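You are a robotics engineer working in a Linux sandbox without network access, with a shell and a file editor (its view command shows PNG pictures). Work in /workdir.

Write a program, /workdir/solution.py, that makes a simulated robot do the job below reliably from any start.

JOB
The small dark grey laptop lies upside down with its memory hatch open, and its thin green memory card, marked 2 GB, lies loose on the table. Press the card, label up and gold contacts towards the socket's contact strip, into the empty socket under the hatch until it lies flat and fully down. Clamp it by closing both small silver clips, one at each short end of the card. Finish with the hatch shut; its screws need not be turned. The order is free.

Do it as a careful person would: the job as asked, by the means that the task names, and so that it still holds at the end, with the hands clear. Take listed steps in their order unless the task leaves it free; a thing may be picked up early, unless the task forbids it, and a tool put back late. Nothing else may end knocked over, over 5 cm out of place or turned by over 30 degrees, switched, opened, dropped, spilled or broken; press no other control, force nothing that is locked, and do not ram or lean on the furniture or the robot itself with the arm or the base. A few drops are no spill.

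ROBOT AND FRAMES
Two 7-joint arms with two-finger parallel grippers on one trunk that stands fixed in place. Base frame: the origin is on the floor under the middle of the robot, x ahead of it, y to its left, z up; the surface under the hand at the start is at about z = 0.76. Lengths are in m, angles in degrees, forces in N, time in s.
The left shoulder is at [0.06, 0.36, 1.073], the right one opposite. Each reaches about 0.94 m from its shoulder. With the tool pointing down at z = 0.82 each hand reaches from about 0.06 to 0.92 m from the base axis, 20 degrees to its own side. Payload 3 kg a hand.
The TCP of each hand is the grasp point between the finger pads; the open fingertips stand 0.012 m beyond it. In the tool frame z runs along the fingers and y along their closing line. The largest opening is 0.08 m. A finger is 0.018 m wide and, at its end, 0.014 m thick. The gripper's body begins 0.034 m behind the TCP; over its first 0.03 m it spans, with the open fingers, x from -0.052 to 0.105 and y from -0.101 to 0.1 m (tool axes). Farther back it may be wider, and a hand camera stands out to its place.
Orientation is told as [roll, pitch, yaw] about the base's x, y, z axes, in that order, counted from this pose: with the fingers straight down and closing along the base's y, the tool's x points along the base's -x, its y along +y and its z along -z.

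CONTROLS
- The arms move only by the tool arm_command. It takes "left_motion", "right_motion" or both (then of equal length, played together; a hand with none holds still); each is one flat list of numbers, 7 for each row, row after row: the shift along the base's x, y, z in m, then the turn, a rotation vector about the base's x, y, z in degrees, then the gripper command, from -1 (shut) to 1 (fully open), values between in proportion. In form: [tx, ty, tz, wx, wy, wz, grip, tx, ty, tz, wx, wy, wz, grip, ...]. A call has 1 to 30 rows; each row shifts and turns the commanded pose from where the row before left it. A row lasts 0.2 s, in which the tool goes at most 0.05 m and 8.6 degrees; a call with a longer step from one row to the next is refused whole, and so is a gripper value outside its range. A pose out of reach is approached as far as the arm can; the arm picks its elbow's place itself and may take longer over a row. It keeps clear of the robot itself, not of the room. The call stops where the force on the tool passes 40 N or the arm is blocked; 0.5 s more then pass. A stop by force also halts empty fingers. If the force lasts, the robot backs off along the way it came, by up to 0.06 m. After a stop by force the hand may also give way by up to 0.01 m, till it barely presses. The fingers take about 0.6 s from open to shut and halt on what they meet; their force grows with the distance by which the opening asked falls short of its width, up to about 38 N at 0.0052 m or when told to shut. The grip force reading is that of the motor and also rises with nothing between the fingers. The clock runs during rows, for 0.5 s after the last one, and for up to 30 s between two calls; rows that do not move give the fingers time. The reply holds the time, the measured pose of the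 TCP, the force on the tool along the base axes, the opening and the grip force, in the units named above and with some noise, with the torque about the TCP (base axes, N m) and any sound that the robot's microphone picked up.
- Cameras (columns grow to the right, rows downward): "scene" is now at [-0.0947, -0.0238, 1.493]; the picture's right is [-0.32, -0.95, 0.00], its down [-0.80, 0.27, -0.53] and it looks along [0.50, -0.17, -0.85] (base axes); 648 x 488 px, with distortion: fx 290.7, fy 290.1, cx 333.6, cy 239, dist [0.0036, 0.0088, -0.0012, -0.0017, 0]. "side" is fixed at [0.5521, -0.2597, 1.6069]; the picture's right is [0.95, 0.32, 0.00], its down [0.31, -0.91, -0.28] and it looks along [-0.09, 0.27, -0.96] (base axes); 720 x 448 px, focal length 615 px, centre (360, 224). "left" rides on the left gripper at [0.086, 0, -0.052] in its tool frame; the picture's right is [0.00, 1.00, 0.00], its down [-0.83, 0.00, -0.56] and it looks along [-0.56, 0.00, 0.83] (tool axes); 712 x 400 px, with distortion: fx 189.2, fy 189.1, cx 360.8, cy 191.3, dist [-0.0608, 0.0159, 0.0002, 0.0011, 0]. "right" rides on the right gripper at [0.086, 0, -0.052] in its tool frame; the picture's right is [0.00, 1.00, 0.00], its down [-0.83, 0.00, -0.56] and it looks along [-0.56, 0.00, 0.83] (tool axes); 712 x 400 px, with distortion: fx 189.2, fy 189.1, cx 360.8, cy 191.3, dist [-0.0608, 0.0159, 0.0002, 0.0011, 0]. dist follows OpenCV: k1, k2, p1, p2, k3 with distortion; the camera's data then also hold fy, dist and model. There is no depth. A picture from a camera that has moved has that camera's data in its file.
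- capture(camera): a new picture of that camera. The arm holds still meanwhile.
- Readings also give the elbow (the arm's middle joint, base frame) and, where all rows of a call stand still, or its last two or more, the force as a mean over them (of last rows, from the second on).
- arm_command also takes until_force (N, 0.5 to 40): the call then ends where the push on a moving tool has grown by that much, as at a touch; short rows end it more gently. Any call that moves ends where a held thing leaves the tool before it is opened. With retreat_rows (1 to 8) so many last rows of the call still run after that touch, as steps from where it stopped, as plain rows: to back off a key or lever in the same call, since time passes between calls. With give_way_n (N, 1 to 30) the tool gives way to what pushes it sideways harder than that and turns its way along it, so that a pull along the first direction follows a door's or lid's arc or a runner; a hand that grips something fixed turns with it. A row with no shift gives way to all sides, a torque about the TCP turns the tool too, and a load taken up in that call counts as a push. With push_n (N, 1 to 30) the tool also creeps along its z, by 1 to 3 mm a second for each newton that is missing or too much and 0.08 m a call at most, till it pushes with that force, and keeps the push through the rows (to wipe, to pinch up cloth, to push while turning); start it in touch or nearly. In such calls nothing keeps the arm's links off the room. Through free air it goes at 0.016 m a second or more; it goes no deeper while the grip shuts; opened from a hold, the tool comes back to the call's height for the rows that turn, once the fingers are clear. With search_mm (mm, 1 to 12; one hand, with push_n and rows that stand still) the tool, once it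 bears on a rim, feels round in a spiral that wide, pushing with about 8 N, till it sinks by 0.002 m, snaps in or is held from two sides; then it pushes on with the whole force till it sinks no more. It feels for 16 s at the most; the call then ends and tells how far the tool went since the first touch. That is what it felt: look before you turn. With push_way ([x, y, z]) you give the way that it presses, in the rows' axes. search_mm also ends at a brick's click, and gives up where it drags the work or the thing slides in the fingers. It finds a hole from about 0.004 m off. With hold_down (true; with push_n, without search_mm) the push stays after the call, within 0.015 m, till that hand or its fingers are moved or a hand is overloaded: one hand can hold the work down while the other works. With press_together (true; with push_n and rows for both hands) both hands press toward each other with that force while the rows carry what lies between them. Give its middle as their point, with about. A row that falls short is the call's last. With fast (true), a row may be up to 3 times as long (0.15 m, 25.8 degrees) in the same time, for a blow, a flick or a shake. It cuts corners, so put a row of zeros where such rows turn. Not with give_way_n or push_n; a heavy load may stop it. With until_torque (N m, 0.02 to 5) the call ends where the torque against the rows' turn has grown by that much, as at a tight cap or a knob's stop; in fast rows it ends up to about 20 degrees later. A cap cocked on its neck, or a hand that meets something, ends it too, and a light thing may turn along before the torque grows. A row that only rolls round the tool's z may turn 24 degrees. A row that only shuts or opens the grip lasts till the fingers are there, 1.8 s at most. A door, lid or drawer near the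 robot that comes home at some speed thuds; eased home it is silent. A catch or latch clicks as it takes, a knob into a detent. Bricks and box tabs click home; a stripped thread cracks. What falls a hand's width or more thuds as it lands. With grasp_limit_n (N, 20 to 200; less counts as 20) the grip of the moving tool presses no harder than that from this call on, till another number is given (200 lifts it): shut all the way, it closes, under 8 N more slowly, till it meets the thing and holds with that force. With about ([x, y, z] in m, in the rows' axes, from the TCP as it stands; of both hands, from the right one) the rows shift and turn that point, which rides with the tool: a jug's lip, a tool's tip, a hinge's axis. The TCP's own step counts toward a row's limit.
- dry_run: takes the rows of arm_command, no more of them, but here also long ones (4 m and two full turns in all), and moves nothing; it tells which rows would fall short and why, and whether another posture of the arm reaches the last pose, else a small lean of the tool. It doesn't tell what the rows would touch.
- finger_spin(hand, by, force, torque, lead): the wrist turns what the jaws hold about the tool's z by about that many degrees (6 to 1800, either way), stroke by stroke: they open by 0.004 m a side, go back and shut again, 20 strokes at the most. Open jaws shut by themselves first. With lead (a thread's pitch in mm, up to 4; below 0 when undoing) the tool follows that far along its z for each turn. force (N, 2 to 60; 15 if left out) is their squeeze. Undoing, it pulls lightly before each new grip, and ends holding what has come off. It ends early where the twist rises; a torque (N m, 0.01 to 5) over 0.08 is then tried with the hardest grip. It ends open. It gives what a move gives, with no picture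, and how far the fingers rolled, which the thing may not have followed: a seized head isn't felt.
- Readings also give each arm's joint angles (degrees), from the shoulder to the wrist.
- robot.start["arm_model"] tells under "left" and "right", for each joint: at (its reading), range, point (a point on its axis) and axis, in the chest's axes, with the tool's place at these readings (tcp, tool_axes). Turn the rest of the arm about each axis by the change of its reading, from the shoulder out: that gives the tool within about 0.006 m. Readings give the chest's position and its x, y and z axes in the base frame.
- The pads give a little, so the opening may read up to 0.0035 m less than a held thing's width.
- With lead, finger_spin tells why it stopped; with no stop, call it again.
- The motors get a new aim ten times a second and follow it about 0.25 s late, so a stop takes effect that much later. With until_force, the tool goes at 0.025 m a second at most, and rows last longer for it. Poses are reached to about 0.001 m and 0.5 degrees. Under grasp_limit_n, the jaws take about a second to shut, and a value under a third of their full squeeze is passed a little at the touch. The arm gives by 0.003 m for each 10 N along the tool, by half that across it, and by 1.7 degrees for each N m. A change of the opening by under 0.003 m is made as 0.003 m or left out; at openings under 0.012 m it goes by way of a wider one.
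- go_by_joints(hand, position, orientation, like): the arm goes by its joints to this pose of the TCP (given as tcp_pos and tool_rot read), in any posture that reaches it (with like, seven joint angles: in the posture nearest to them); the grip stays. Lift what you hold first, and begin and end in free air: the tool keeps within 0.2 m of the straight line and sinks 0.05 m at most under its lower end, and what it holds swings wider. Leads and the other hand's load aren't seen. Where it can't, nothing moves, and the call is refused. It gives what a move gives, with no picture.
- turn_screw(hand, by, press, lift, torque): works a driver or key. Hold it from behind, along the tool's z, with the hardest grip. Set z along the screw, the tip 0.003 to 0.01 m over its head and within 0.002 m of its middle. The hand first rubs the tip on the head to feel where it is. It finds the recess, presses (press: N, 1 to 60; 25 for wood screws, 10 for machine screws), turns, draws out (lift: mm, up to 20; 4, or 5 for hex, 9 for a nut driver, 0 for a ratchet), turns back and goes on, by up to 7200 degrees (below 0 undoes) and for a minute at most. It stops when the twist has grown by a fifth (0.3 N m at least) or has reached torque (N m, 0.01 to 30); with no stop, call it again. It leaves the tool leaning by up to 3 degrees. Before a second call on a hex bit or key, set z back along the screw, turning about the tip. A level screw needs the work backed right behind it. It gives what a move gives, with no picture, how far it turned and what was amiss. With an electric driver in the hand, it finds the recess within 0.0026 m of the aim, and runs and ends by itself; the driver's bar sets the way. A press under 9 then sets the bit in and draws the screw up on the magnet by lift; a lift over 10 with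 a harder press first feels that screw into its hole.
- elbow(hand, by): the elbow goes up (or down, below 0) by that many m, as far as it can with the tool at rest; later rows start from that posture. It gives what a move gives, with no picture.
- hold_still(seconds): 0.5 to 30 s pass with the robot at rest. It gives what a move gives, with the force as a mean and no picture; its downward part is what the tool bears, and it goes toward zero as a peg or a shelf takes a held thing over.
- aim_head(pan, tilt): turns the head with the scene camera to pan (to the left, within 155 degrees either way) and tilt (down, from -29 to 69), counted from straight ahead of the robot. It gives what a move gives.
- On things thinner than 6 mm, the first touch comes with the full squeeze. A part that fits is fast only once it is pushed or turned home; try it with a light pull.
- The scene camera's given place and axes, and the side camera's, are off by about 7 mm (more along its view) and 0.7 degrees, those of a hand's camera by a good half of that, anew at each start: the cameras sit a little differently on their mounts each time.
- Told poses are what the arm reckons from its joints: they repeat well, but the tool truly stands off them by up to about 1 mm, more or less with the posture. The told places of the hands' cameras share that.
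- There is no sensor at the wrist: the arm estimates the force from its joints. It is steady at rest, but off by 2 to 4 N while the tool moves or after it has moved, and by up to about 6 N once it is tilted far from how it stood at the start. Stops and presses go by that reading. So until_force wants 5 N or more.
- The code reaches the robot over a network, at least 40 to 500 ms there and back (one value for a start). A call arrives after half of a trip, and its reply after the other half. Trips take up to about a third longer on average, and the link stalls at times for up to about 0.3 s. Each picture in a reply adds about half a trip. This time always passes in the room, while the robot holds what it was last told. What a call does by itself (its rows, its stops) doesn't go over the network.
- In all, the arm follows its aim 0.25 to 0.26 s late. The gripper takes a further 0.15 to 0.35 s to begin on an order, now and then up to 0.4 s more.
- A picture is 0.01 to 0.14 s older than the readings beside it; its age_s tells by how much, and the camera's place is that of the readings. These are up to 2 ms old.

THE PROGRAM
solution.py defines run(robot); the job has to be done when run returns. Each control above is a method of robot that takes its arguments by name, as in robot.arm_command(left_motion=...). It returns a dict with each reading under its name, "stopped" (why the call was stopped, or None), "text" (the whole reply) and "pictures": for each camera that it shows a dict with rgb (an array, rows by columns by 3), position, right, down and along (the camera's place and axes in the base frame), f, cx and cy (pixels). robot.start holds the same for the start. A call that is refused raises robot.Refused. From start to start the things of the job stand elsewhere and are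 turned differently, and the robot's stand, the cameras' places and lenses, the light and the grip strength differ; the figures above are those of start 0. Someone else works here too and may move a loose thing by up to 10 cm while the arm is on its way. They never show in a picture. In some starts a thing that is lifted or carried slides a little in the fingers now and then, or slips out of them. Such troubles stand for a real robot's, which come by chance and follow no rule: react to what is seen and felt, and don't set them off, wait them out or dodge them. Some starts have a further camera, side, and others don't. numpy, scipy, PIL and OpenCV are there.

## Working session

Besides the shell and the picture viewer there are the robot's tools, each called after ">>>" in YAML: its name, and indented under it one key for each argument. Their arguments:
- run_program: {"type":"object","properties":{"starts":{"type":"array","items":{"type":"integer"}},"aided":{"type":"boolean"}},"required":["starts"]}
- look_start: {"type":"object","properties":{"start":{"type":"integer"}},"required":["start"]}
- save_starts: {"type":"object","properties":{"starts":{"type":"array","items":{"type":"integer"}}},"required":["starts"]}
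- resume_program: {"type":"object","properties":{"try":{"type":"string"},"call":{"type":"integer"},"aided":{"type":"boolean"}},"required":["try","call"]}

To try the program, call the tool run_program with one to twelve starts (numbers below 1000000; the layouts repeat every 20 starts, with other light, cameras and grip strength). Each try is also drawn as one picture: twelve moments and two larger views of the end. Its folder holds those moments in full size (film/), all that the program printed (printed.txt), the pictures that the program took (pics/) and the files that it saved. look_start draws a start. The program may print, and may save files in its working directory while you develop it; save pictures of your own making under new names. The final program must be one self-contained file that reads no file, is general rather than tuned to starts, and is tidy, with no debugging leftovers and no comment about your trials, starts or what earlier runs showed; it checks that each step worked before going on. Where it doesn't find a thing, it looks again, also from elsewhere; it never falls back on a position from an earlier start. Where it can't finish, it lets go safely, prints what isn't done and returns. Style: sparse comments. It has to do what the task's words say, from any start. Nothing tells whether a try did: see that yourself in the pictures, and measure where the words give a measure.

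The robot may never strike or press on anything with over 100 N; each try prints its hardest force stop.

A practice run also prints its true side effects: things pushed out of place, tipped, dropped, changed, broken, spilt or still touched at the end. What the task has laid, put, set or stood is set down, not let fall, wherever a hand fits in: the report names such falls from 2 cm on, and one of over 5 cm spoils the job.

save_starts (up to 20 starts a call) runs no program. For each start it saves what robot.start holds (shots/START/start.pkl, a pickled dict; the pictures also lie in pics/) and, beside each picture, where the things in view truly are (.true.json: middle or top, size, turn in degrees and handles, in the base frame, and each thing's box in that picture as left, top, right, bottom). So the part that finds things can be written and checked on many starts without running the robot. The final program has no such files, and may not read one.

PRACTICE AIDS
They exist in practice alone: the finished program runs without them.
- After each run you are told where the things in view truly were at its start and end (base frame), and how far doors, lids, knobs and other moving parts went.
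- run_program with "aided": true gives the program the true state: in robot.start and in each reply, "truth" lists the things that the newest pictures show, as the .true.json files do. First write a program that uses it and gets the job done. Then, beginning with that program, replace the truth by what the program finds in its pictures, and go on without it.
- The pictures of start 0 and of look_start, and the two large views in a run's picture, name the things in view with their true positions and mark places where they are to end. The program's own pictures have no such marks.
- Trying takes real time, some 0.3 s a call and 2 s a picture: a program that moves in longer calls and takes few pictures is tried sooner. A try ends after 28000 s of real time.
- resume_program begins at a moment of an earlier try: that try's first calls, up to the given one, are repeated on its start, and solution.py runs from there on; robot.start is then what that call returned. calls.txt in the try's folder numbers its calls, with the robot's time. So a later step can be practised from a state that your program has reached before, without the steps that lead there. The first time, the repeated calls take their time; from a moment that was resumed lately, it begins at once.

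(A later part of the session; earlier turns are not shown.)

>>> run_program:
  starts: [504,505,506,507,508,509,510,511]
  aided: true

```text
start 504: the program ran to its end; ended at 245 s after 137 calls; force stops 0; side effects: none; picture: runs/037_start504/film.png
truly, at the start (base frame, m): small laptop middle [0.47, 0.05, 0.773], turned 90.0 degrees; left memory clip middle [0.472, 0.01, 0.782], turned to 65.0 degrees (shut 0.0, open 65.0); right memory clip middle [0.472, 0.09, 0.782], turned to 65.0 degrees (shut 0.0, open 65.0); memory hatch middle [0.425, 0.05, 0.825], turned to 118.2 degrees (shut 0.0, open 120.0); pliers middle [0.697, -0.068, 0.768], turned 100.0 degrees; spray bottle trigger middle [0.898, -0.182, 0.985], turned to -0.0 degrees (shut 0.0, open 20.0); kitchen scale middle [0.37, 0.33, 0.769], turned -90.0 degrees; spray bottle middle [0.88, -0.15, 0.895], turned 120.0 degrees; drinking glass middle [0.58, 0.51, 0.815], turned 90.0 degrees; kitchen scale tare button middle [0.284, 0.275, 0.779], slid to -0.0 (shut 0.0, open 0.002); water beaker middle [0.71, 0.52, 0.825], turned 90.0 degrees; memory module middle [0.31, 0.1, 0.762], turned 90.0 degrees; microfibre cloth middle [0.799, 0.251, 0.763], its own corners [[0.976, 0.093, 0.763], [0.955, 0.416, 0.764], [0.633, 0.402, 0.763], [0.653, 0.08, 0.765]], 100% lying open
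truly, at the end (base frame, m): small laptop middle [0.472, 0.048, 0.773], turned 90.0 degrees; memory hatch middle [0.489, 0.048, 0.788], turned to 1.1 degrees (shut 0.0, open 120.0); left hatch screw middle [0.519, 0.008, 0.791], turned to -0.0 degrees (shut 0.0, open 1440.0); right hatch screw middle [0.519, 0.088, 0.791], turned to 0.0 degrees (shut 0.0, open 1440.0); memory module middle [0.482, 0.048, 0.782], turned 89.0 degrees; pliers middle [0.697, -0.068, 0.768], turned 100.0 degrees; spray bottle trigger middle [0.898, -0.182, 0.985], turned to -0.0 degrees (shut 0.0, open 20.0); spray bottle middle [0.88, -0.15, 0.895], turned 120.0 degrees; microfibre cloth middle [0.799, 0.251, 0.763], its own corners [[0.976, 0.093, 0.763], [0.955, 0.416, 0.764], [0.633, 0.402, 0.763], [0.653, 0.08, 0.765]], 100% lying open
truly, parts that move: left memory clip turns from 0 (shut) to 65 (open) degrees: 65 at the start, -0 to 65 on the way, -0 at the end; right memory clip turns from 0 (shut) to 65 (open) degrees: 65 at the start, -0 to 65 on the way, -0 at the end; memory hatch turns from 0 (shut) to 120 (open) degrees: 118.2 at the start, 1.1 to 118.9 on the way, 1.1 at the end; spray bottle trigger turns from 0 (shut) to 20 (open) degrees: -0 at the start, -0 to -0 on the way, -0 at the end; kitchen scale tare button slides from 0 (shut) to 2 (open) mm: -0 at the start, -0 to -0 on the way, -0 at the end; left hatch screw turns from 0 (shut) to 1440 (open) degrees: -0 at the start, -0 to -0 on the way, -0 at the end; right hatch screw turns from 0 (shut) to 1440 (open) degrees: -0 at the start, -0 to -0 on the way, 0 at the end

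start 505: the program ran to its end; ended at 303 s after 158 calls; force stops 0; side effects: none; picture: runs/037_start505/film.png
truly, at the start (base frame, m): small laptop middle [0.57, -0.05, 0.773], turned 90.0 degrees; left memory clip middle [0.572, -0.089, 0.782], turned to 65.0 degrees (shut 0.0, open 65.0); right memory clip middle [0.572, -0.01, 0.782], turned to 65.0 degrees (shut 0.0, open 65.0); memory hatch middle [0.525, -0.05, 0.825], turned to 118.2 degrees (shut 0.0, open 120.0); kitchen scale middle [0.47, 0.23, 0.769], turned -90.0 degrees; kitchen scale tare button middle [0.384, 0.175, 0.779], slid to -0.0 (shut 0.0, open 0.002); memory module middle [0.41, 0.0, 0.762], turned 90.0 degrees; pliers middle [0.797, -0.167, 0.768], turned 100.0 degrees; drinking glass middle [0.68, 0.41, 0.815], turned 90.0 degrees; water beaker middle [0.81, 0.42, 0.825], turned 90.0 degrees; microfibre cloth middle [0.899, 0.151, 0.763], its own corners [[1.076, -0.006, 0.763], [1.055, 0.317, 0.764], [0.732, 0.302, 0.763], [0.753, -0.02, 0.765]], 100% lying open
truly, at the end (base frame, m): small laptop middle [0.573, -0.052, 0.773], turned 90.0 degrees; left memory clip middle [0.575, -0.088, 0.784], turned to -0.0 degrees (shut 0.0, open 65.0); right memory clip middle [0.575, -0.016, 0.784], turned to -0.0 degrees (shut 0.0, open 65.0); memory hatch middle [0.59, -0.052, 0.788], turned to 1.1 degrees (shut 0.0, open 120.0); memory module middle [0.583, -0.052, 0.782], turned 90.0 degrees; kitchen scale tare button middle [0.384, 0.175, 0.779], slid to -0.0 (shut 0.0, open 0.002); kitchen scale middle [0.47, 0.23, 0.769], turned -90.0 degrees; drinking glass middle [0.68, 0.41, 0.815], turned 90.0 degrees; pliers middle [0.797, -0.167, 0.768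], turned 100.0 degrees; parts bin middle [0.65, 0.63, 0.797], turned 160.0 degrees
truly, parts that move: left memory clip turns from 0 (shut) to 65 (open) degrees: 65 at the start, -0 to 65 on the way, -0 at the end; right memory clip turns from 0 (shut) to 65 (open) degrees: 65 at the start, -0 to 65 on the way, -0 at the end; memory hatch turns from 0 (shut) to 120 (open) degrees: 118.2 at the start, 1.1 to 119.1 on the way, 1.1 at the end; kitchen scale tare button slides from 0 (shut) to 2 (open) mm: -0 at the start, -0 to -0 on the way, -0 at the end; left hatch screw turns from 0 (shut) to 1440 (open) degrees: -0 at the start, -0 to -0 on the way, 0 at the end; right hatch screw turns from 0 (shut) to 1440 (open) degrees: -0 at the start, -0 to -0 on the way, 0 at the end

start 506: the program ran to its end; ended at 259 s after 142 calls; force stops 0; side effects: none; picture: runs/037_start506/film.png
truly, at the start (base frame, m): small laptop middle [0.52, -0.1, 0.773], turned 90.0 degrees; left memory clip middle [0.522, -0.139, 0.782], turned to 65.0 degrees (shut 0.0, open 65.0); right memory clip middle [0.522, -0.06, 0.782], turned to 65.0 degrees (shut 0.0, open 65.0); memory hatch middle [0.475, -0.1, 0.825], turned to 118.2 degrees (shut 0.0, open 120.0); kitchen scale middle [0.42, 0.18, 0.769], turned -90.0 degrees; drinking glass middle [0.63, 0.36, 0.815], turned 90.0 degrees; pliers middle [0.747, -0.217, 0.768], turned 100.0 degrees; kitchen scale tare button middle [0.334, 0.125, 0.779], slid to -0.0 (shut 0.0, open 0.002); water beaker middle [0.76, 0.37, 0.825], turned 90.0 degrees; microfibre cloth middle [0.849, 0.101, 0.763], its own corners [[1.026, -0.056, 0.763], [1.005, 0.267, 0.764], [0.682, 0.252, 0.763], [0.703, -0.07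, 0.765]], 100% lying open; memory module middle [0.36, -0.05, 0.762], turned 90.0 degrees; spray bottle trigger middle [0.948, -0.331, 0.985], turned to -0.0 degrees (shut 0.0, open 20.0); spray bottle middle [0.93, -0.3, 0.895], turned 120.0 degrees
truly, at the end (base frame, m): small laptop middle [0.52, -0.1, 0.773], turned 90.0 degrees; memory hatch middle [0.538, -0.1, 0.788], turned to 1.1 degrees (shut 0.0, open 120.0); memory module middle [0.53, -0.1, 0.782], turned 90.0 degrees; kitchen scale middle [0.42, 0.18, 0.769], turned -90.0 degrees; kitchen scale tare button middle [0.334, 0.125, 0.779], slid to -0.0 (shut 0.0, open 0.002); drinking glass middle [0.63, 0.36, 0.815], turned 90.0 degrees; parts bin middle [0.6, 0.58, 0.797], turned 160.0 degrees; pliers middle [0.747, -0.217, 0.768], turned 100.0 degrees; microfibre cloth middle [0.849, 0.101, 0.763], its own corners [[1.026, -0.056, 0.763], [1.005, 0.267, 0.764], [0.682, 0.252, 0.763], [0.703, -0.07, 0.765]], 100% lying open; water beaker middle [0.76, 0.37, 0.825], turned 90.0 degrees
truly, parts that move: left memory clip turns from 0 (shut) to 65 (open) degrees: 65 at the start, -0 to 65 on the way, -0 at the end; right memory clip turns from 0 (shut) to 65 (open) degrees: 65 at the start, 0.1 to 65 on the way, 0.1 at the end; memory hatch turns from 0 (shut) to 120 (open) degrees: 118.2 at the start, 1.1 to 118.9 on the way, 1.1 at the end; kitchen scale tare button slides from 0 (shut) to 2 (open) mm: -0 at the start, -0 to -0 on the way, -0 at the end; spray bottle trigger turns from 0 (shut) to 20 (open) degrees: -0 at the start, -0 to -0 on the way, -0 at the end; right hatch screw turns from 0 (shut) to 1440 (open) degrees: -0 at the start, -0 to -0 on the way, 0 at the end; left hatch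 screw turns from 0 (shut) to 1440 (open) degrees: -0 at the start, -0 to -0 on the way, 0 at the end

start 507: the program ran to its end; ended at 291 s after 157 calls; force stops 0; side effects: none; picture: runs/037_start507/film.png
truly, at the start (base frame, m): small laptop middle [0.47, 0.05, 0.773], turned 90.0 degrees; left memory clip middle [0.472, 0.01, 0.782], turned to 65.0 degrees (shut 0.0, open 65.0); right memory clip middle [0.472, 0.09, 0.782], turned to 65.0 degrees (shut 0.0, open 65.0); memory hatch middle [0.425, 0.05, 0.825], turned to 118.2 degrees (shut 0.0, open 120.0); drinking glass middle [0.58, 0.51, 0.815], turned 90.0 degrees; water beaker middle [0.71, 0.52, 0.825], turned 90.0 degrees; kitchen scale middle [0.37, 0.33, 0.769], turned -90.0 degrees; microfibre cloth middle [0.799, 0.251, 0.763], its own corners [[0.976, 0.093, 0.763], [0.955, 0.416, 0.764], [0.633, 0.402, 0.763], [0.653, 0.08, 0.765]], 100% lying open; pliers middle [0.697, -0.068, 0.768], turned 100.0 degrees; kitchen scale tare button middle [0.284, 0.275, 0.779], slid to -0.0 (shut 0.0, open 0.002); spray bottle trigger middle [0.898, -0.182, 0.985], turned to -0.0 degrees (shut 0.0, open 20.0); spray bottle middle [0.88, -0.15, 0.895], turned 120.0 degrees
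truly, at the end (base frame, m): small laptop middle [0.473, 0.05, 0.773], turned 90.0 degrees; memory hatch middle [0.491, 0.05, 0.788], turned to 1.1 degrees (shut 0.0, open 120.0); left hatch screw middle [0.521, 0.01, 0.791], turned to 0.0 degrees (shut 0.0, open 1440.0); right hatch screw middle [0.52, 0.09, 0.791], turned to 0.0 degrees (shut 0.0, open 1440.0); memory module middle [0.483, 0.05, 0.782], turned 89.0 degrees; pliers middle [0.697, -0.068, 0.768], turned 100.0 degrees; spray bottle trigger middle [0.898, -0.182, 0.985], turned to -0.0 degrees (shut 0.0, open 20.0); spray bottle middle [0.88, -0.15, 0.895], turned 120.0 degrees; microfibre cloth middle [0.799, 0.251, 0.763], its own corners [[0.976, 0.093, 0.763], [0.955, 0.416, 0.764], [0.633, 0.402, 0.763], [0.653, 0.08, 0.765]], 100% lying open
truly, parts that move: left memory clip turns from 0 (shut) to 65 (open) degrees: 65 at the start, -0 to 65 on the way, -0 at the end; right memory clip turns from 0 (shut) to 65 (open) degrees: 65 at the start, -0 to 65 on the way, -0 at the end; memory hatch turns from 0 (shut) to 120 (open) degrees: 118.2 at the start, 1.1 to 119.1 on the way, 1.1 at the end; kitchen scale tare button slides from 0 (shut) to 2 (open) mm: -0 at the start, -0 to -0 on the way, -0 at the end; spray bottle trigger turns from 0 (shut) to 20 (open) degrees: -0 at the start, -0 to -0 on the way, -0 at the end; left hatch screw turns from 0 (shut) to 1440 (open) degrees: -0 at the start, -0 to -0 on the way, 0 at the end; right hatch screw turns from 0 (shut) to 1440 (open) degrees: -0 at the start, -0 to -0 on the way, 0 at the end

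start 508: the program ran to its end; ended at 279 s after 137 calls; force stops 0; side effects: none; picture: runs/037_start508/film.png
truly, at the start (base frame, m): small laptop middle [0.52, 0.05, 0.773], turned 90.0 degrees; right memory clip middle [0.522, 0.09, 0.782], turned to 65.0 degrees (shut 0.0, open 65.0); memory hatch middle [0.475, 0.05, 0.825], turned to 118.2 degrees (shut 0.0, open 120.0); kitchen scale middle [0.42, 0.33, 0.769], turned -90.0 degrees; kitchen scale tare button middle [0.334, 0.275, 0.779], slid to -0.0 (shut 0.0, open 0.002); drinking glass middle [0.63, 0.51, 0.815], turned 90.0 degrees; memory module middle [0.36, 0.1, 0.762], turned 90.0 degrees; pliers middle [0.747, -0.067, 0.768], turned 100.0 degrees; water beaker middle [0.76, 0.52, 0.825], turned 90.0 degrees; spray bottle middle [0.93, -0.15, 0.895], turned 120.0 degrees
truly, at the end (base frame, m): small laptop middle [0.52, 0.05, 0.773], turned 90.0 degrees; right memory clip middle [0.522, 0.085, 0.784], turned to -0.0 degrees (shut 0.0, open 65.0); memory hatch middle [0.538, 0.049, 0.788], turned to 1.1 degrees (shut 0.0, open 120.0); left hatch screw middle [0.567, 0.009, 0.791], turned to 0.0 degrees (shut 0.0, open 1440.0); memory module middle [0.53, 0.05, 0.782], turned 90.0 degrees; right hatch screw middle [0.567, 0.089, 0.791], turned to 0.0 degrees (shut 0.0, open 1440.0); pliers middle [0.747, -0.067, 0.768], turned 100.0 degrees; kitchen scale tare button middle [0.334, 0.275, 0.779], slid to -0.0 (shut 0.0, open 0.002); kitchen scale middle [0.42, 0.33, 0.769], turned -90.0 degrees; spray bottle trigger middle [0.948, -0.181, 0.985], turned to -0.0 degrees (shut 0.0, open 20.0)
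truly, parts that move: right memory clip turns from 0 (shut) to 65 (open) degrees: 65 at the start, -0 to 65 on the way, -0 at the end; memory hatch turns from 0 (shut) to 120 (open) degrees: 118.2 at the start, 1.1 to 118.8 on the way, 1.1 at the end; kitchen scale tare button slides from 0 (shut) to 2 (open) mm: -0 at the start, -0 to -0 on the way, -0 at the end; left memory clip turns from 0 (shut) to 65 (open) degrees: 65 at the start, 0 to 65 on the way, -0 at the end; left hatch screw turns from 0 (shut) to 1440 (open) degrees: -0 at the start, -0 to -0 on the way, 0 at the end; right hatch screw turns from 0 (shut) to 1440 (open) degrees: -0 at the start, -0 to -0 on the way, 0 at the end; spray bottle trigger turns from 0 (shut) to 20 (open) degrees: -0 at the start, -0 to -0 on the way, -0 at the end

start 509: the program ran to its end; ended at 275 s after 143 calls; force stops 0; side effects: none; picture: runs/037_start509/film.png
truly, at the start (base frame, m): small laptop middle [0.57, 0.05, 0.773], turned 90.0 degrees; memory hatch middle [0.525, 0.05, 0.825], turned to 118.2 degrees (shut 0.0, open 120.0); kitchen scale tare button middle [0.384, 0.275, 0.779], slid to -0.0 (shut 0.0, open 0.002); kitchen scale middle [0.47, 0.33, 0.769], turned -90.0 degrees; memory module middle [0.41, 0.1, 0.762], turned 90.0 degrees; spray bottle trigger middle [0.998, -0.181, 0.985], turned to -0.0 degrees (shut 0.0, open 20.0); pliers middle [0.797, -0.067, 0.768], turned 100.0 degrees; spray bottle middle [0.98, -0.15, 0.895], turned 120.0 degrees; drinking glass middle [0.68, 0.51, 0.815], turned 90.0 degrees
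truly, at the end (base frame, m): small laptop middle [0.572, 0.049, 0.773], turned 90.0 degrees; memory hatch middle [0.59, 0.049, 0.788], turned to 1.1 degrees (shut 0.0, open 120.0); left hatch screw middle [0.619, 0.009, 0.791], turned to 0.0 degrees (shut 0.0, open 1440.0); memory module middle [0.582, 0.049, 0.782], turned 91.0 degrees; right hatch screw middle [0.619, 0.089, 0.791], turned to 0.0 degrees (shut 0.0, open 1440.0); pliers middle [0.797, -0.067, 0.768], turned 100.0 degrees; kitchen scale tare button middle [0.384, 0.275, 0.779], slid to -0.0 (shut 0.0, open 0.002); kitchen scale middle [0.47, 0.33, 0.769], turned -90.0 degrees
truly, parts that move: memory hatch turns from 0 (shut) to 120 (open) degrees: 118.2 at the start, 1.1 to 119.2 on the way, 1.1 at the end; kitchen scale tare button slides from 0 (shut) to 2 (open) mm: -0 at the start, -0 to -0 on the way, -0 at the end; spray bottle trigger turns from 0 (shut) to 20 (open) degrees: -0 at the start, -0 to -0 on the way, -0 at the end; left memory clip turns from 0 (shut) to 65 (open) degrees: 65 at the start, 0 to 65 on the way, -0 at the end; right memory clip turns from 0 (shut) to 65 (open) degrees: 65 at the start, -0 to 65 on the way, -0 at the end; left hatch screw turns from 0 (shut) to 1440 (open) degrees: -0 at the start, -0 to -0 on the way, 0 at the end; right hatch screw turns from 0 (shut) to 1440 (open) degrees: -0 at the start, -0 to -0 on the way, 0 at the end

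start 510: the program ran to its end; ended at 339 s after 161 calls; force stops 0; side effects: none; picture: runs/037_start510/film.png
truly, at the start (base frame, m): small laptop middle [0.57, 0.05, 0.773], turned 90.0 degrees; right memory clip middle [0.572, 0.09, 0.782], turned to 65.0 degrees (shut 0.0, open 65.0); memory hatch middle [0.525, 0.05, 0.825], turned to 118.2 degrees (shut 0.0, open 120.0); kitchen scale middle [0.47, 0.33, 0.769], turned -90.0 degrees; kitchen scale tare button middle [0.384, 0.275, 0.779], slid to -0.0 (shut 0.0, open 0.002); drinking glass middle [0.68, 0.51, 0.815], turned 90.0 degrees; pliers middle [0.797, -0.067, 0.768], turned 100.0 degrees; spray bottle trigger middle [0.998, -0.181, 0.985], turned to -0.0 degrees (shut 0.0, open 20.0); memory module middle [0.41, 0.1, 0.762], turned 90.0 degrees; spray bottle middle [0.98, -0.15, 0.895], turned 120.0 degrees; water beaker middle [0.81, 0.52, 0.825], turned 90.0 degrees; microfibre cloth middle [0.899, 0.251, 0.763], its own corners [[1.076, 0.094, 0.763], [1.055, 0.417, 0.764], [0.732, 0.402, 0.763], [0.753, 0.08, 0.765]], 100% lying open
truly, at the end (base frame, m): small laptop middle [0.57, 0.049, 0.773], turned 90.0 degrees; memory hatch middle [0.588, 0.049, 0.788], turned to 1.1 degrees (shut 0.0, open 120.0); left hatch screw middle [0.617, 0.009, 0.791], turned to 0.0 degrees (shut 0.0, open 1440.0); memory module middle [0.58, 0.049, 0.782], turned 89.0 degrees; right hatch screw middle [0.617, 0.089, 0.791], turned to 0.0 degrees (shut 0.0, open 1440.0); pliers middle [0.797, -0.067, 0.768], turned 100.0 degrees; kitchen scale tare button middle [0.384, 0.275, 0.779], slid to -0.0 (shut 0.0, open 0.002); kitchen scale middle [0.47, 0.33, 0.769], turned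 -90.0 degrees
truly, parts that move: right memory clip turns from 0 (shut) to 65 (open) degrees: 65 at the start, -0 to 65 on the way, -0 at the end; memory hatch turns from 0 (shut) to 120 (open) degrees: 118.2 at the start, 1.1 to 118.9 on the way, 1.1 at the end; kitchen scale tare button slides from 0 (shut) to 2 (open) mm: -0 at the start, -0 to -0 on the way, -0 at the end; spray bottle trigger turns from 0 (shut) to 20 (open) degrees: -0 at the start, -0 to -0 on the way, -0 at the end; left memory clip turns from 0 (shut) to 65 (open) degrees: 65 at the start, -0 to 65 on the way, -0 at the end; left hatch screw turns from 0 (shut) to 1440 (open) degrees: -0 at the start, -0 to -0 on the way, 0 at the end; right hatch screw turns from 0 (shut) to 1440 (open) degrees: -0 at the start, -0 to -0 on the way, 0 at the end

start 511: the program ran to its end; ended at 313 s after 172 calls; force stops 0; side effects: none; picture: runs/037_start511/film.png
truly, at the start (base frame, m): small laptop middle [0.47, -0.05, 0.773], turned 90.0 degrees; left memory clip middle [0.472, -0.089, 0.782], turned to 65.0 degrees (shut 0.0, open 65.0); right memory clip middle [0.472, -0.01, 0.782], turned to 65.0 degrees (shut 0.0, open 65.0); memory hatch middle [0.425, -0.05, 0.825], turned to 118.2 degrees (shut 0.0, open 120.0); spray bottle trigger middle [0.898, -0.281, 0.985], turned to -0.0 degrees (shut 0.0, open 20.0); microfibre cloth middle [0.799, 0.151, 0.763], its own corners [[0.976, -0.006, 0.763], [0.955, 0.317, 0.764], [0.632, 0.302, 0.763], [0.653, -0.02, 0.765]], 100% lying open; pliers middle [0.697, -0.167, 0.768], turned 100.0 degrees; spray bottle middle [0.88, -0.25, 0.895], turned 120.0 degrees; water beaker middle [0.71, 0.42, 0.825], turned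 90.0 degrees; drinking glass middle [0.58, 0.41, 0.815], turned 90.0 degrees; kitchen scale middle [0.37, 0.23, 0.769], turned -90.0 degrees
truly, at the end (base frame, m): small laptop middle [0.471, -0.05, 0.773], turned 90.0 degrees; memory hatch middle [0.489, -0.049, 0.788], turned to 1.1 degrees (shut 0.0, open 120.0); memory module middle [0.481, -0.05, 0.782], turned 90.0 degrees; drinking glass middle [0.58, 0.41, 0.815], turned 90.0 degrees; pliers middle [0.697, -0.167, 0.768], turned 100.0 degrees; kitchen scale middle [0.37, 0.23, 0.769], turned -90.0 degrees; parts bin middle [0.55, 0.63, 0.797], turned 160.0 degrees; microfibre cloth middle [0.799, 0.151, 0.763], its own corners [[0.976, -0.006, 0.763], [0.955, 0.317, 0.764], [0.632, 0.302, 0.763], [0.653, -0.02, 0.765]], 100% lying open; kitchen scale tare button middle [0.284, 0.175, 0.779], slid to -0.0 (shut 0.0, open 0.002); water beaker middle [0.71, 0.42, 0.825], turned 90.0 degrees
truly, parts that move: left memory clip turns from 0 (shut) to 65 (open) degrees: 65 at the start, -0 to 65 on the way, -0 at the end; right memory clip turns from 0 (shut) to 65 (open) degrees: 65 at the start, -0 to 65 on the way, -0 at the end; memory hatch turns from 0 (shut) to 120 (open) degrees: 118.2 at the start, 1.1 to 118.9 on the way, 1.1 at the end; spray bottle trigger turns from 0 (shut) to 20 (open) degrees: -0 at the start, -0 to -0 on the way, -0 at the end; kitchen scale tare button slides from 0 (shut) to 2 (open) mm: -0 at the start, -0 to -0 on the way, -0 at the end; left hatch screw turns from 0 (shut) to 1440 (open) degrees: -0 at the start, -0 to -0 on the way, 0 at the end; right hatch screw turns from 0 (shut) to 1440 (open) degrees: -0 at the start, -0 to -0 on the way, -0 at the end
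```

```bash
cd /workdir && for s in 504 505 506 507 508 509 510 511; do echo "== $s" $(sed 's/  */ /g' runs/037_start$s/verbose.txt | grep -E "FAILED|carry_low (T|F)|reaches|drag_clear.*touch" | cut -c1-70 | tr '\n' ';'); done; python3 dev/sum.py 037 | sed 's/  */ /g' | cut -c1-200
```

```text
== 504 reaches NO [-225. 131.99 8. 90. 0. 0. ]; reaches NO [-225. 131.99 8. 90. 0. 0. ];FAILED a place is out of reach in go; carry_low True;
== 505 FAILED injected in carry; t153.7 drag_clear [-125.82 -18.06 6.46 -0.05 -15.1 -0. ] F [-1.2 -0.1; carry_low True;
== 506 reaches NO [-163.87 65.14 8. -140. 0. 0. ];FAILED injected in carry; reaches NO [ 19.78 99.81 259.86 0.09 15. -0. ]; reaches NO [-165.55 66.32 39.96 -140.19 0. -0. ]; carry_low False; reaches NO [ 7.58 0.03 130.66 -0.13 25. -0.05];
== 507 FAILED injected in carry; carry_low True;
== 508 FAILED the arm was blocked or at the end of its reach in move; carry_low True;
== 509 FAILED the arm was blocked or at the end of its reach in move; carry_low True;
== 510 reaches NO [-213.06 -50.97 8. 173. 0. 0. ]; reaches NO [-212.31 -50. 14.33 0. -15. 0. ];FAILED injected in carry; t174.8 drag_clear [-140.66 -50.69 6.48 0.39 -15.1 0.1 ] F [0.2 2.2 1.; reaches NO [-187.52 -53.03 39.95 172.45 -0. -0. ]; reaches NO [60. -0. 38. 0. 0. -0.]; reaches NO [60. -0. 38. 0. 0. -0.]; carry_low False; reaches NO [ 9.24 -0.11 130.16 -0.01 25. -0. ];
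== 511 FAILED injected in carry; reaches NO [-239.57 77.39 40.01 -60.48 -0. -0. ];FAILED the card has moved in pick; reaches NO [ 70.3 48.31 260.36 -0.25 15. -0. ]; carry_low True;
037_start504 Tl NO2 picks [(-168, 50), (-168, 51)] held [(8.2, -0.3, -0.0), (8.2, -2.2, 4.1)] insp 4 [-0.3 0.2 -0.6 -0.5 -2. 0.2] minsh 0.77 0.80 F3 Scc [29.67] ['a place is out of reach in go']
037_start505 Tr picks [(-168, 49), (-180, -11)] held [(7.7, -0.4, -0.0), (7.7, -2.5, 6.4)] insp 4 [-1.2 -0.2 0.2 -0.1 -2. 0.9] minsh 0.54 0.77 F12 Scc [29.95] ['injected in carry']
037_start506 Tr NO4 picks [(-168, 50), (-164, 67)] held [(8.0, -0.4, -0.0), (9.8, -0.3, -1.6)] insp 4 [-0.5 0.6 0.4 -0.4 0.3 -0.4] minsh 0.82 0.79 F7 Scc [29.86] ['injected in carry']
037_start507 Tl picks [(-169, 49), (-207, -23)] held [(8.1, -0.7, -0.0), (8.0, -1.3, -1.6)] insp 6 [-3.8 0.6 -0.6 -0.8 -0.2 0.8] minsh 0.79 0.46 F10 SPSPScc [29.96] ['injected in carry']
037_start508 Tl picks [(-168, 50), (-195, 19)] held [(8.3, -0.7, -0.0), (8.5, -0.8, -0.1)] insp 4 [ 0.1 0.3 -0.1 -0.1 -0.2 0.2] minsh 0.83 0.82 F5 TScc [29.96] ['the arm was blocked or at the end of i
037_start509 Tl picks [(-168, 49), (-212, 20)] held [(7.7, -0.6, 0.0), (8.5, -0.9, -1.4)] insp 4 [-1.1 0.2 -0.3 0.3 -1.4 0.3] minsh 0.83 0.87 F11 Scc [29.85] ['the arm was blocked or at the end of its
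037_start510 Tl NO6 picks [(-168, 50), (-188, -52)] held [(8.3, -0.5, -0.0), (8.0, -0.5, -1.1)] insp 4 [-0.7 -0. -0. -0.6 -1. 0.5] minsh 0.76 0.80 F11 Scc [30.07] ['injected in carry']
037_start511 Tr NO2 picks [(-168, 51), (-240, 77)] held [(7.8, -0.4, -0.0), (7.5, -0.7, -0.3)] insp 4 [-1.6 -0.2 2. -0.6 -1. -0.7] minsh 0.68 0.30 F13 Scc [30.86] ['injected in carry', 'the card has m
```

>>> run_program:
  starts: [600,601,602,603,604,605]
  aided: true

```text
start 600: the program ran to its end; ended at 278 s after 163 calls; force stops 0; side effects: none; picture: runs/038_start600/film.png
truly, at the start (base frame, m): small laptop middle [0.57, -0.05, 0.773], turned 90.0 degrees; memory hatch middle [0.525, -0.05, 0.825], turned to 118.2 degrees (shut 0.0, open 120.0); kitchen scale middle [0.47, 0.23, 0.769], turned -90.0 degrees; kitchen scale tare button middle [0.384, 0.175, 0.779], slid to -0.0 (shut 0.0, open 0.002); drinking glass middle [0.68, 0.41, 0.815], turned 90.0 degrees; memory module middle [0.41, 0.0, 0.762], turned 90.0 degrees; water beaker middle [0.81, 0.42, 0.825], turned 90.0 degrees; pliers middle [0.797, -0.167, 0.768], turned 100.0 degrees
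truly, at the end (base frame, m): small laptop middle [0.559, -0.098, 0.773], turned 85.0 degrees; memory hatch middle [0.577, -0.1, 0.788], turned to 1.1 degrees (shut 0.0, open 120.0); memory module middle [0.569, -0.099, 0.782], turned 85.0 degrees; kitchen scale tare button middle [0.384, 0.175, 0.779], slid to -0.0 (shut 0.0, open 0.002); kitchen scale middle [0.47, 0.23, 0.769], turned -90.0 degrees; drinking glass middle [0.68, 0.41, 0.815], turned 90.0 degrees; pliers middle [0.797, -0.167, 0.768], turned 100.0 degrees; parts bin middle [0.65, 0.63, 0.797], turned 160.0 degrees
truly, parts that move: memory hatch turns from 0 (shut) to 120 (open) degrees: 118.2 at the start, 1.1 to 120 on the way, 1.1 at the end; kitchen scale tare button slides from 0 (shut) to 2 (open) mm: -0 at the start, -0 to -0 on the way, -0 at the end; left memory clip turns from 0 (shut) to 65 (open) degrees: 65 at the start, -0 to 65 on the way, -0 at the end; right memory clip turns from 0 (shut) to 65 (open) degrees: 65 at the start, -0 to 65 on the way, -0 at the end; left hatch screw turns from 0 (shut) to 1440 (open) degrees: -0 at the start, -0 to -0 on the way, 0 at the end; spray bottle trigger turns from 0 (shut) to 20 (open) degrees: -0 at the start, -0 to -0 on the way, -0 at the end; right hatch screw turns from 0 (shut) to 1440 (open) degrees: -0 at the start, -0 to -0 on the way, 0 at the end

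start 601: the program ran to its end; ended at 264 s after 149 calls; force stops 0; side effects: netbook was pushed out of place; picture: runs/038_start601/film.png
truly, at the start (base frame, m): small laptop middle [0.47, 0.05, 0.773], turned 90.0 degrees; left memory clip middle [0.472, 0.01, 0.782], turned to 65.0 degrees (shut 0.0, open 65.0); right memory clip middle [0.472, 0.09, 0.782], turned to 65.0 degrees (shut 0.0, open 65.0); memory hatch middle [0.425, 0.05, 0.825], turned to 118.2 degrees (shut 0.0, open 120.0); kitchen scale middle [0.37, 0.33, 0.769], turned -90.0 degrees; spray bottle trigger middle [0.898, -0.182, 0.985], turned to -0.0 degrees (shut 0.0, open 20.0); kitchen scale tare button middle [0.284, 0.275, 0.779], slid to -0.0 (shut 0.0, open 0.002); pliers middle [0.697, -0.068, 0.768], turned 100.0 degrees; drinking glass middle [0.58, 0.51, 0.815], turned 90.0 degrees; spray bottle middle [0.88, -0.15, 0.895], turned 120.0 degrees; memory module middle [0.31, 0.1, 0.762], turned 90.0 degrees; water beaker middle [0.71, 0.52, 0.825], turned 90.0 degrees; microfibre cloth middle [0.799, 0.251, 0.763], its own corners [[0.976, 0.093, 0.763], [0.955, 0.416, 0.764], [0.633, 0.402, 0.763], [0.653, 0.08, 0.765]], 100% lying open
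truly, at the end (base frame, m): small laptop middle [0.451, 0.128, 0.773], turned 98.0 degrees; memory hatch middle [0.468, 0.13, 0.788], turned to 1.1 degrees (shut 0.0, open 120.0); left hatch screw middle [0.503, 0.094, 0.791], turned to 0.0 degrees (shut 0.0, open 1440.0); memory module middle [0.461, 0.129, 0.782], turned 98.0 degrees; right hatch screw middle [0.492, 0.174, 0.791], turned to 0.0 degrees (shut 0.0, open 1440.0); pliers middle [0.697, -0.068, 0.768], turned 100.0 degrees; spray bottle trigger middle [0.898, -0.182, 0.985], turned to -0.0 degrees (shut 0.0, open 20.0); spray bottle middle [0.88, -0.15, 0.895], turned 120.0 degrees; microfibre cloth middle [0.799, 0.251, 0.763], its own corners [[0.976, 0.093, 0.763], [0.955, 0.416, 0.764], [0.633, 0.402, 0.763], [0.653, 0.08, 0.765]], 100% lying open
truly, parts that move: left memory clip turns from 0 (shut) to 65 (open) degrees: 65 at the start, -0 to 65 on the way, -0 at the end; right memory clip turns from 0 (shut) to 65 (open) degrees: 65 at the start, 0.1 to 65 on the way, 0.1 at the end; memory hatch turns from 0 (shut) to 120 (open) degrees: 118.2 at the start, 1.1 to 120 on the way, 1.1 at the end; spray bottle trigger turns from 0 (shut) to 20 (open) degrees: -0 at the start, -0 to -0 on the way, -0 at the end; kitchen scale tare button slides from 0 (shut) to 2 (open) mm: -0 at the start, -0 to -0 on the way, -0 at the end; left hatch screw turns from 0 (shut) to 1440 (open) degrees: -0 at the start, -0 to -0 on the way, 0 at the end; right hatch screw turns from 0 (shut) to 1440 (open) degrees: -0 at the start, -0 to -0 on the way, 0 at the end

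start 602: the program ran to its end; ended at 249 s after 131 calls; force stops 0; side effects: netbook was pushed out of place; picture: runs/038_start602/film.png
truly, at the start (base frame, m): small laptop middle [0.57, 0.0, 0.773], turned 90.0 degrees; left memory clip middle [0.572, -0.039, 0.782], turned to 65.0 degrees (shut 0.0, open 65.0); right memory clip middle [0.572, 0.04, 0.782], turned to 65.0 degrees (shut 0.0, open 65.0); memory hatch middle [0.525, 0.0, 0.825], turned to 118.2 degrees (shut 0.0, open 120.0); kitchen scale middle [0.47, 0.28, 0.769], turned -90.0 degrees; kitchen scale tare button middle [0.384, 0.225, 0.779], slid to -0.0 (shut 0.0, open 0.002); memory module middle [0.41, 0.05, 0.762], turned 90.0 degrees; pliers middle [0.797, -0.117, 0.768], turned 100.0 degrees; drinking glass middle [0.68, 0.46, 0.815], turned 90.0 degrees
truly, at the end (base frame, m): small laptop middle [0.569, -0.075, 0.773], turned 89.0 degrees; left memory clip middle [0.57, -0.111, 0.784], turned to -0.0 degrees (shut 0.0, open 65.0); right memory clip middle [0.571, -0.039, 0.784], turned to -0.0 degrees (shut 0.0, open 65.0); memory hatch middle [0.587, -0.075, 0.788], turned to 1.1 degrees (shut 0.0, open 120.0); memory module middle [0.579, -0.075, 0.782], turned 88.0 degrees; kitchen scale tare button middle [0.384, 0.225, 0.779], slid to -0.0 (shut 0.0, open 0.002); kitchen scale middle [0.47, 0.28, 0.769], turned -90.0 degrees; drinking glass middle [0.68, 0.46, 0.815], turned 90.0 degrees; pliers middle [0.797, -0.117, 0.768], turned 100.0 degrees
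truly, parts that move: left memory clip turns from 0 (shut) to 65 (open) degrees: 65 at the start, -0 to 65 on the way, -0 at the end; right memory clip turns from 0 (shut) to 65 (open) degrees: 65 at the start, -0 to 65 on the way, -0 at the end; memory hatch turns from 0 (shut) to 120 (open) degrees: 118.2 at the start, 1.1 to 120 on the way, 1.1 at the end; kitchen scale tare button slides from 0 (shut) to 2 (open) mm: -0 at the start, -0 to -0 on the way, -0 at the end; left hatch screw turns from 0 (shut) to 1440 (open) degrees: -0 at the start, -0 to -0 on the way, 0 at the end; spray bottle trigger turns from 0 (shut) to 20 (open) degrees: -0 at the start, -0 to -0 on the way, -0 at the end; right hatch screw turns from 0 (shut) to 1440 (open) degrees: -0 at the start, -0 to -0 on the way, 0 at the end

start 603: the program ran to its end; ended at 245 s after 130 calls; force stops 0; side effects: netbook was pushed out of place; picture: runs/038_start603/film.png
truly, at the start (base frame, m): small laptop middle [0.62, 0.0, 0.773], turned 90.0 degrees; memory hatch middle [0.575, 0.0, 0.825], turned to 118.2 degrees (shut 0.0, open 120.0); kitchen scale middle [0.52, 0.28, 0.769], turned -90.0 degrees; kitchen scale tare button middle [0.434, 0.225, 0.779], slid to -0.0 (shut 0.0, open 0.002); memory module middle [0.46, 0.05, 0.762], turned 90.0 degrees; drinking glass middle [0.73, 0.46, 0.815], turned 90.0 degrees; pliers middle [0.847, -0.117, 0.768], turned 100.0 degrees; water beaker middle [0.86, 0.47, 0.825], turned 90.0 degrees
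truly, at the end (base frame, m): small laptop middle [0.617, -0.067, 0.773], turned 89.0 degrees; memory hatch middle [0.635, -0.067, 0.788], turned to 1.1 degrees (shut 0.0, open 120.0); memory module middle [0.627, -0.067, 0.782], turned 88.0 degrees; kitchen scale tare button middle [0.434, 0.225, 0.779], slid to -0.0 (shut 0.0, open 0.002); kitchen scale middle [0.52, 0.28, 0.769], turned -90.0 degrees; drinking glass middle [0.73, 0.46, 0.815], turned 90.0 degrees; pliers middle [0.847, -0.117, 0.768], turned 100.0 degrees
truly, parts that move: memory hatch turns from 0 (shut) to 120 (open) degrees: 118.2 at the start, 1.1 to 120 on the way, 1.1 at the end; kitchen scale tare button slides from 0 (shut) to 2 (open) mm: -0 at the start, -0 to -0 on the way, -0 at the end; left memory clip turns from 0 (shut) to 65 (open) degrees: 65 at the start, -0 to 65 on the way, -0 at the end; right memory clip turns from 0 (shut) to 65 (open) degrees: 65 at the start, -0 to 65 on the way, -0 at the end; left hatch screw turns from 0 (shut) to 1440 (open) degrees: -0 at the start, -0 to -0 on the way, 0 at the end; right hatch screw turns from 0 (shut) to 1440 (open) degrees: -0 at the start, -0 to -0 on the way, 0 at the end

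start 604: the program ran to its end; ended at 467 s after 259 calls; force stops 1, the hardest at 40 N; side effects: none; picture: runs/038_start604/film.png
truly, at the start (base frame, m): small laptop middle [0.47, 0.05, 0.773], turned 90.0 degrees; left memory clip middle [0.472, 0.011, 0.782], turned to 65.0 degrees (shut 0.0, open 65.0); right memory clip middle [0.472, 0.09, 0.782], turned to 65.0 degrees (shut 0.0, open 65.0); memory hatch middle [0.425, 0.05, 0.825], turned to 118.2 degrees (shut 0.0, open 120.0); spray bottle trigger middle [0.898, -0.181, 0.985], turned to -0.0 degrees (shut 0.0, open 20.0); spray bottle middle [0.88, -0.15, 0.895], turned 120.0 degrees; kitchen scale middle [0.37, 0.33, 0.769], turned -90.0 degrees; drinking glass middle [0.58, 0.51, 0.815], turned 90.0 degrees; pliers middle [0.697, -0.067, 0.768], turned 100.0 degrees; kitchen scale tare button middle [0.284, 0.275, 0.779], slid to -0.0 (shut 0.0, open 0.002); water beaker middle [0.71, 0.52, 0.825], turned 90.0 degrees; microfibre cloth middle [0.799, 0.251, 0.763], its own corners [[0.976, 0.094, 0.763], [0.955, 0.417, 0.764], [0.632, 0.402, 0.763], [0.653, 0.08, 0.765]], 100% lying open; memory module middle [0.31, 0.1, 0.762], turned 90.0 degrees
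truly, at the end (base frame, m): small laptop middle [0.465, 0.082, 0.773], turned 93.0 degrees; memory hatch middle [0.483, 0.083, 0.788], turned to 1.1 degrees (shut 0.0, open 120.0); left hatch screw middle [0.514, 0.045, 0.791], turned to 0.0 degrees (shut 0.0, open 1440.0); memory module middle [0.475, 0.083, 0.782], turned 93.0 degrees; right hatch screw middle [0.509, 0.125, 0.791], turned to 0.0 degrees (shut 0.0, open 1440.0); pliers middle [0.697, -0.067, 0.768], turned 100.0 degrees; spray bottle trigger middle [0.898, -0.181, 0.985], turned to -0.0 degrees (shut 0.0, open 20.0); spray bottle middle [0.88, -0.15, 0.895], turned 120.0 degrees; microfibre cloth middle [0.799, 0.251, 0.763], its own corners [[0.976, 0.094, 0.763], [0.955, 0.417, 0.764], [0.632, 0.402, 0.763], [0.653, 0.08, 0.765]], 100% lying open
truly, parts that move: left memory clip turns from 0 (shut) to 65 (open) degrees: 65 at the start, -0 to 65 on the way, -0 at the end; right memory clip turns from 0 (shut) to 65 (open) degrees: 65 at the start, -0 to 65 on the way, -0 at the end; memory hatch turns from 0 (shut) to 120 (open) degrees: 118.2 at the start, 1.1 to 120 on the way, 1.1 at the end; spray bottle trigger turns from 0 (shut) to 20 (open) degrees: -0 at the start, -0 to -0 on the way, -0 at the end; kitchen scale tare button slides from 0 (shut) to 2 (open) mm: -0 at the start, -0 to -0 on the way, -0 at the end; left hatch screw turns from 0 (shut) to 1440 (open) degrees: -0 at the start, -0 to -0 on the way, 0 at the end; right hatch screw turns from 0 (shut) to 1440 (open) degrees: -0 at the start, -0 to -0 on the way, 0 at the end

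start 605: the program ran to its end; ended at 248 s after 146 calls; force stops 0; side effects: netbook was pushed out of place; picture: runs/038_start605/film.png
truly, at the start (base frame, m): small laptop middle [0.57, -0.05, 0.773], turned 90.0 degrees; memory hatch middle [0.525, -0.05, 0.825], turned to 118.2 degrees (shut 0.0, open 120.0); kitchen scale middle [0.47, 0.23, 0.769], turned -90.0 degrees; kitchen scale tare button middle [0.384, 0.175, 0.779], slid to -0.0 (shut 0.0, open 0.002); drinking glass middle [0.68, 0.41, 0.815], turned 90.0 degrees; pliers middle [0.797, -0.168, 0.768], turned 100.0 degrees; water beaker middle [0.81, 0.42, 0.825], turned 90.0 degrees; memory module middle [0.41, 0.0, 0.762], turned 90.0 degrees; spray bottle trigger middle [0.998, -0.282, 0.985], turned to -0.0 degrees (shut 0.0, open 20.0)
truly, at the end (base frame, m): small laptop middle [0.551, -0.137, 0.773], turned 81.0 degrees; memory hatch middle [0.569, -0.14, 0.788], turned to 1.1 degrees (shut 0.0, open 120.0); memory module middle [0.561, -0.139, 0.782], turned 81.0 degrees; kitchen scale tare button middle [0.384, 0.175, 0.779], slid to -0.0 (shut 0.0, open 0.002); kitchen scale middle [0.47, 0.23, 0.769], turned -90.0 degrees; drinking glass middle [0.68, 0.41, 0.815], turned 90.0 degrees; pliers middle [0.797, -0.168, 0.768], turned 100.0 degrees; parts bin middle [0.65, 0.63, 0.797], turned 160.0 degrees
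truly, parts that move: memory hatch turns from 0 (shut) to 120 (open) degrees: 118.2 at the start, 1.1 to 120 on the way, 1.1 at the end; kitchen scale tare button slides from 0 (shut) to 2 (open) mm: -0 at the start, -0 to -0 on the way, -0 at the end; spray bottle trigger turns from 0 (shut) to 20 (open) degrees: -0 at the start, -0 to -0 on the way, -0 at the end; left memory clip turns from 0 (shut) to 65 (open) degrees: 65 at the start, -0 to 65 on the way, -0 at the end; right memory clip turns from 0 (shut) to 65 (open) degrees: 65 at the start, -0 to 65 on the way, -0 at the end; left hatch screw turns from 0 (shut) to 1440 (open) degrees: -0 at the start, -0 to -0 on the way, 0 at the end; right hatch screw turns from 0 (shut) to 1440 (open) degrees: -0 at the start, -0 to -0 on the way, 0 at the end
```

```bash
cd /workdir && ls && ls src dev && wc -l src/*.py && cat dev/build.sh
```

```text
__pycache__
dev
pics
runs
shots
solution.py
src
start0
summ.py
dev:
a.png
a1.py
arm.py
b.png
ba.py
build.sh
c.png
camt.py
counter.txt
crop.py
data.py
e1.py
e10.py
e11.py
e12.py
e13.py
e14.py
e2.py
e3.py
e4.py
e5.py
e6.py
e7.py
e8.py
e9.py
geo.py
head.py
inj.py
lib0.py
m7.npy
m_left.png
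m_right.png
m_scene.png
m_side.png
mont.py
sum.py
t1.py
t10.py
t2.py
t3.py
t4.py
t5.py
t6.py
t7.py
t8.py
t9.py
trace.py
v1.py
v2.py
v3.py
v4.py
v5.py
v6.py
v7.py
x1.py

src:
a_geo.py
b_model.py
c_vision.py
d_arm.py
e_job.py
   48 src/a_geo.py
   69 src/b_model.py
  162 src/c_vision.py
  113 src/d_arm.py
  344 src/e_job.py
  736 total
#!/bin/bash
cd /workdir; cat src/[a-e]_*.py > solution.py
for f in "$@"; do cat dev/$f.py >> solution.py; done
python3 -m py_compile solution.py && wc -l solution.py
```

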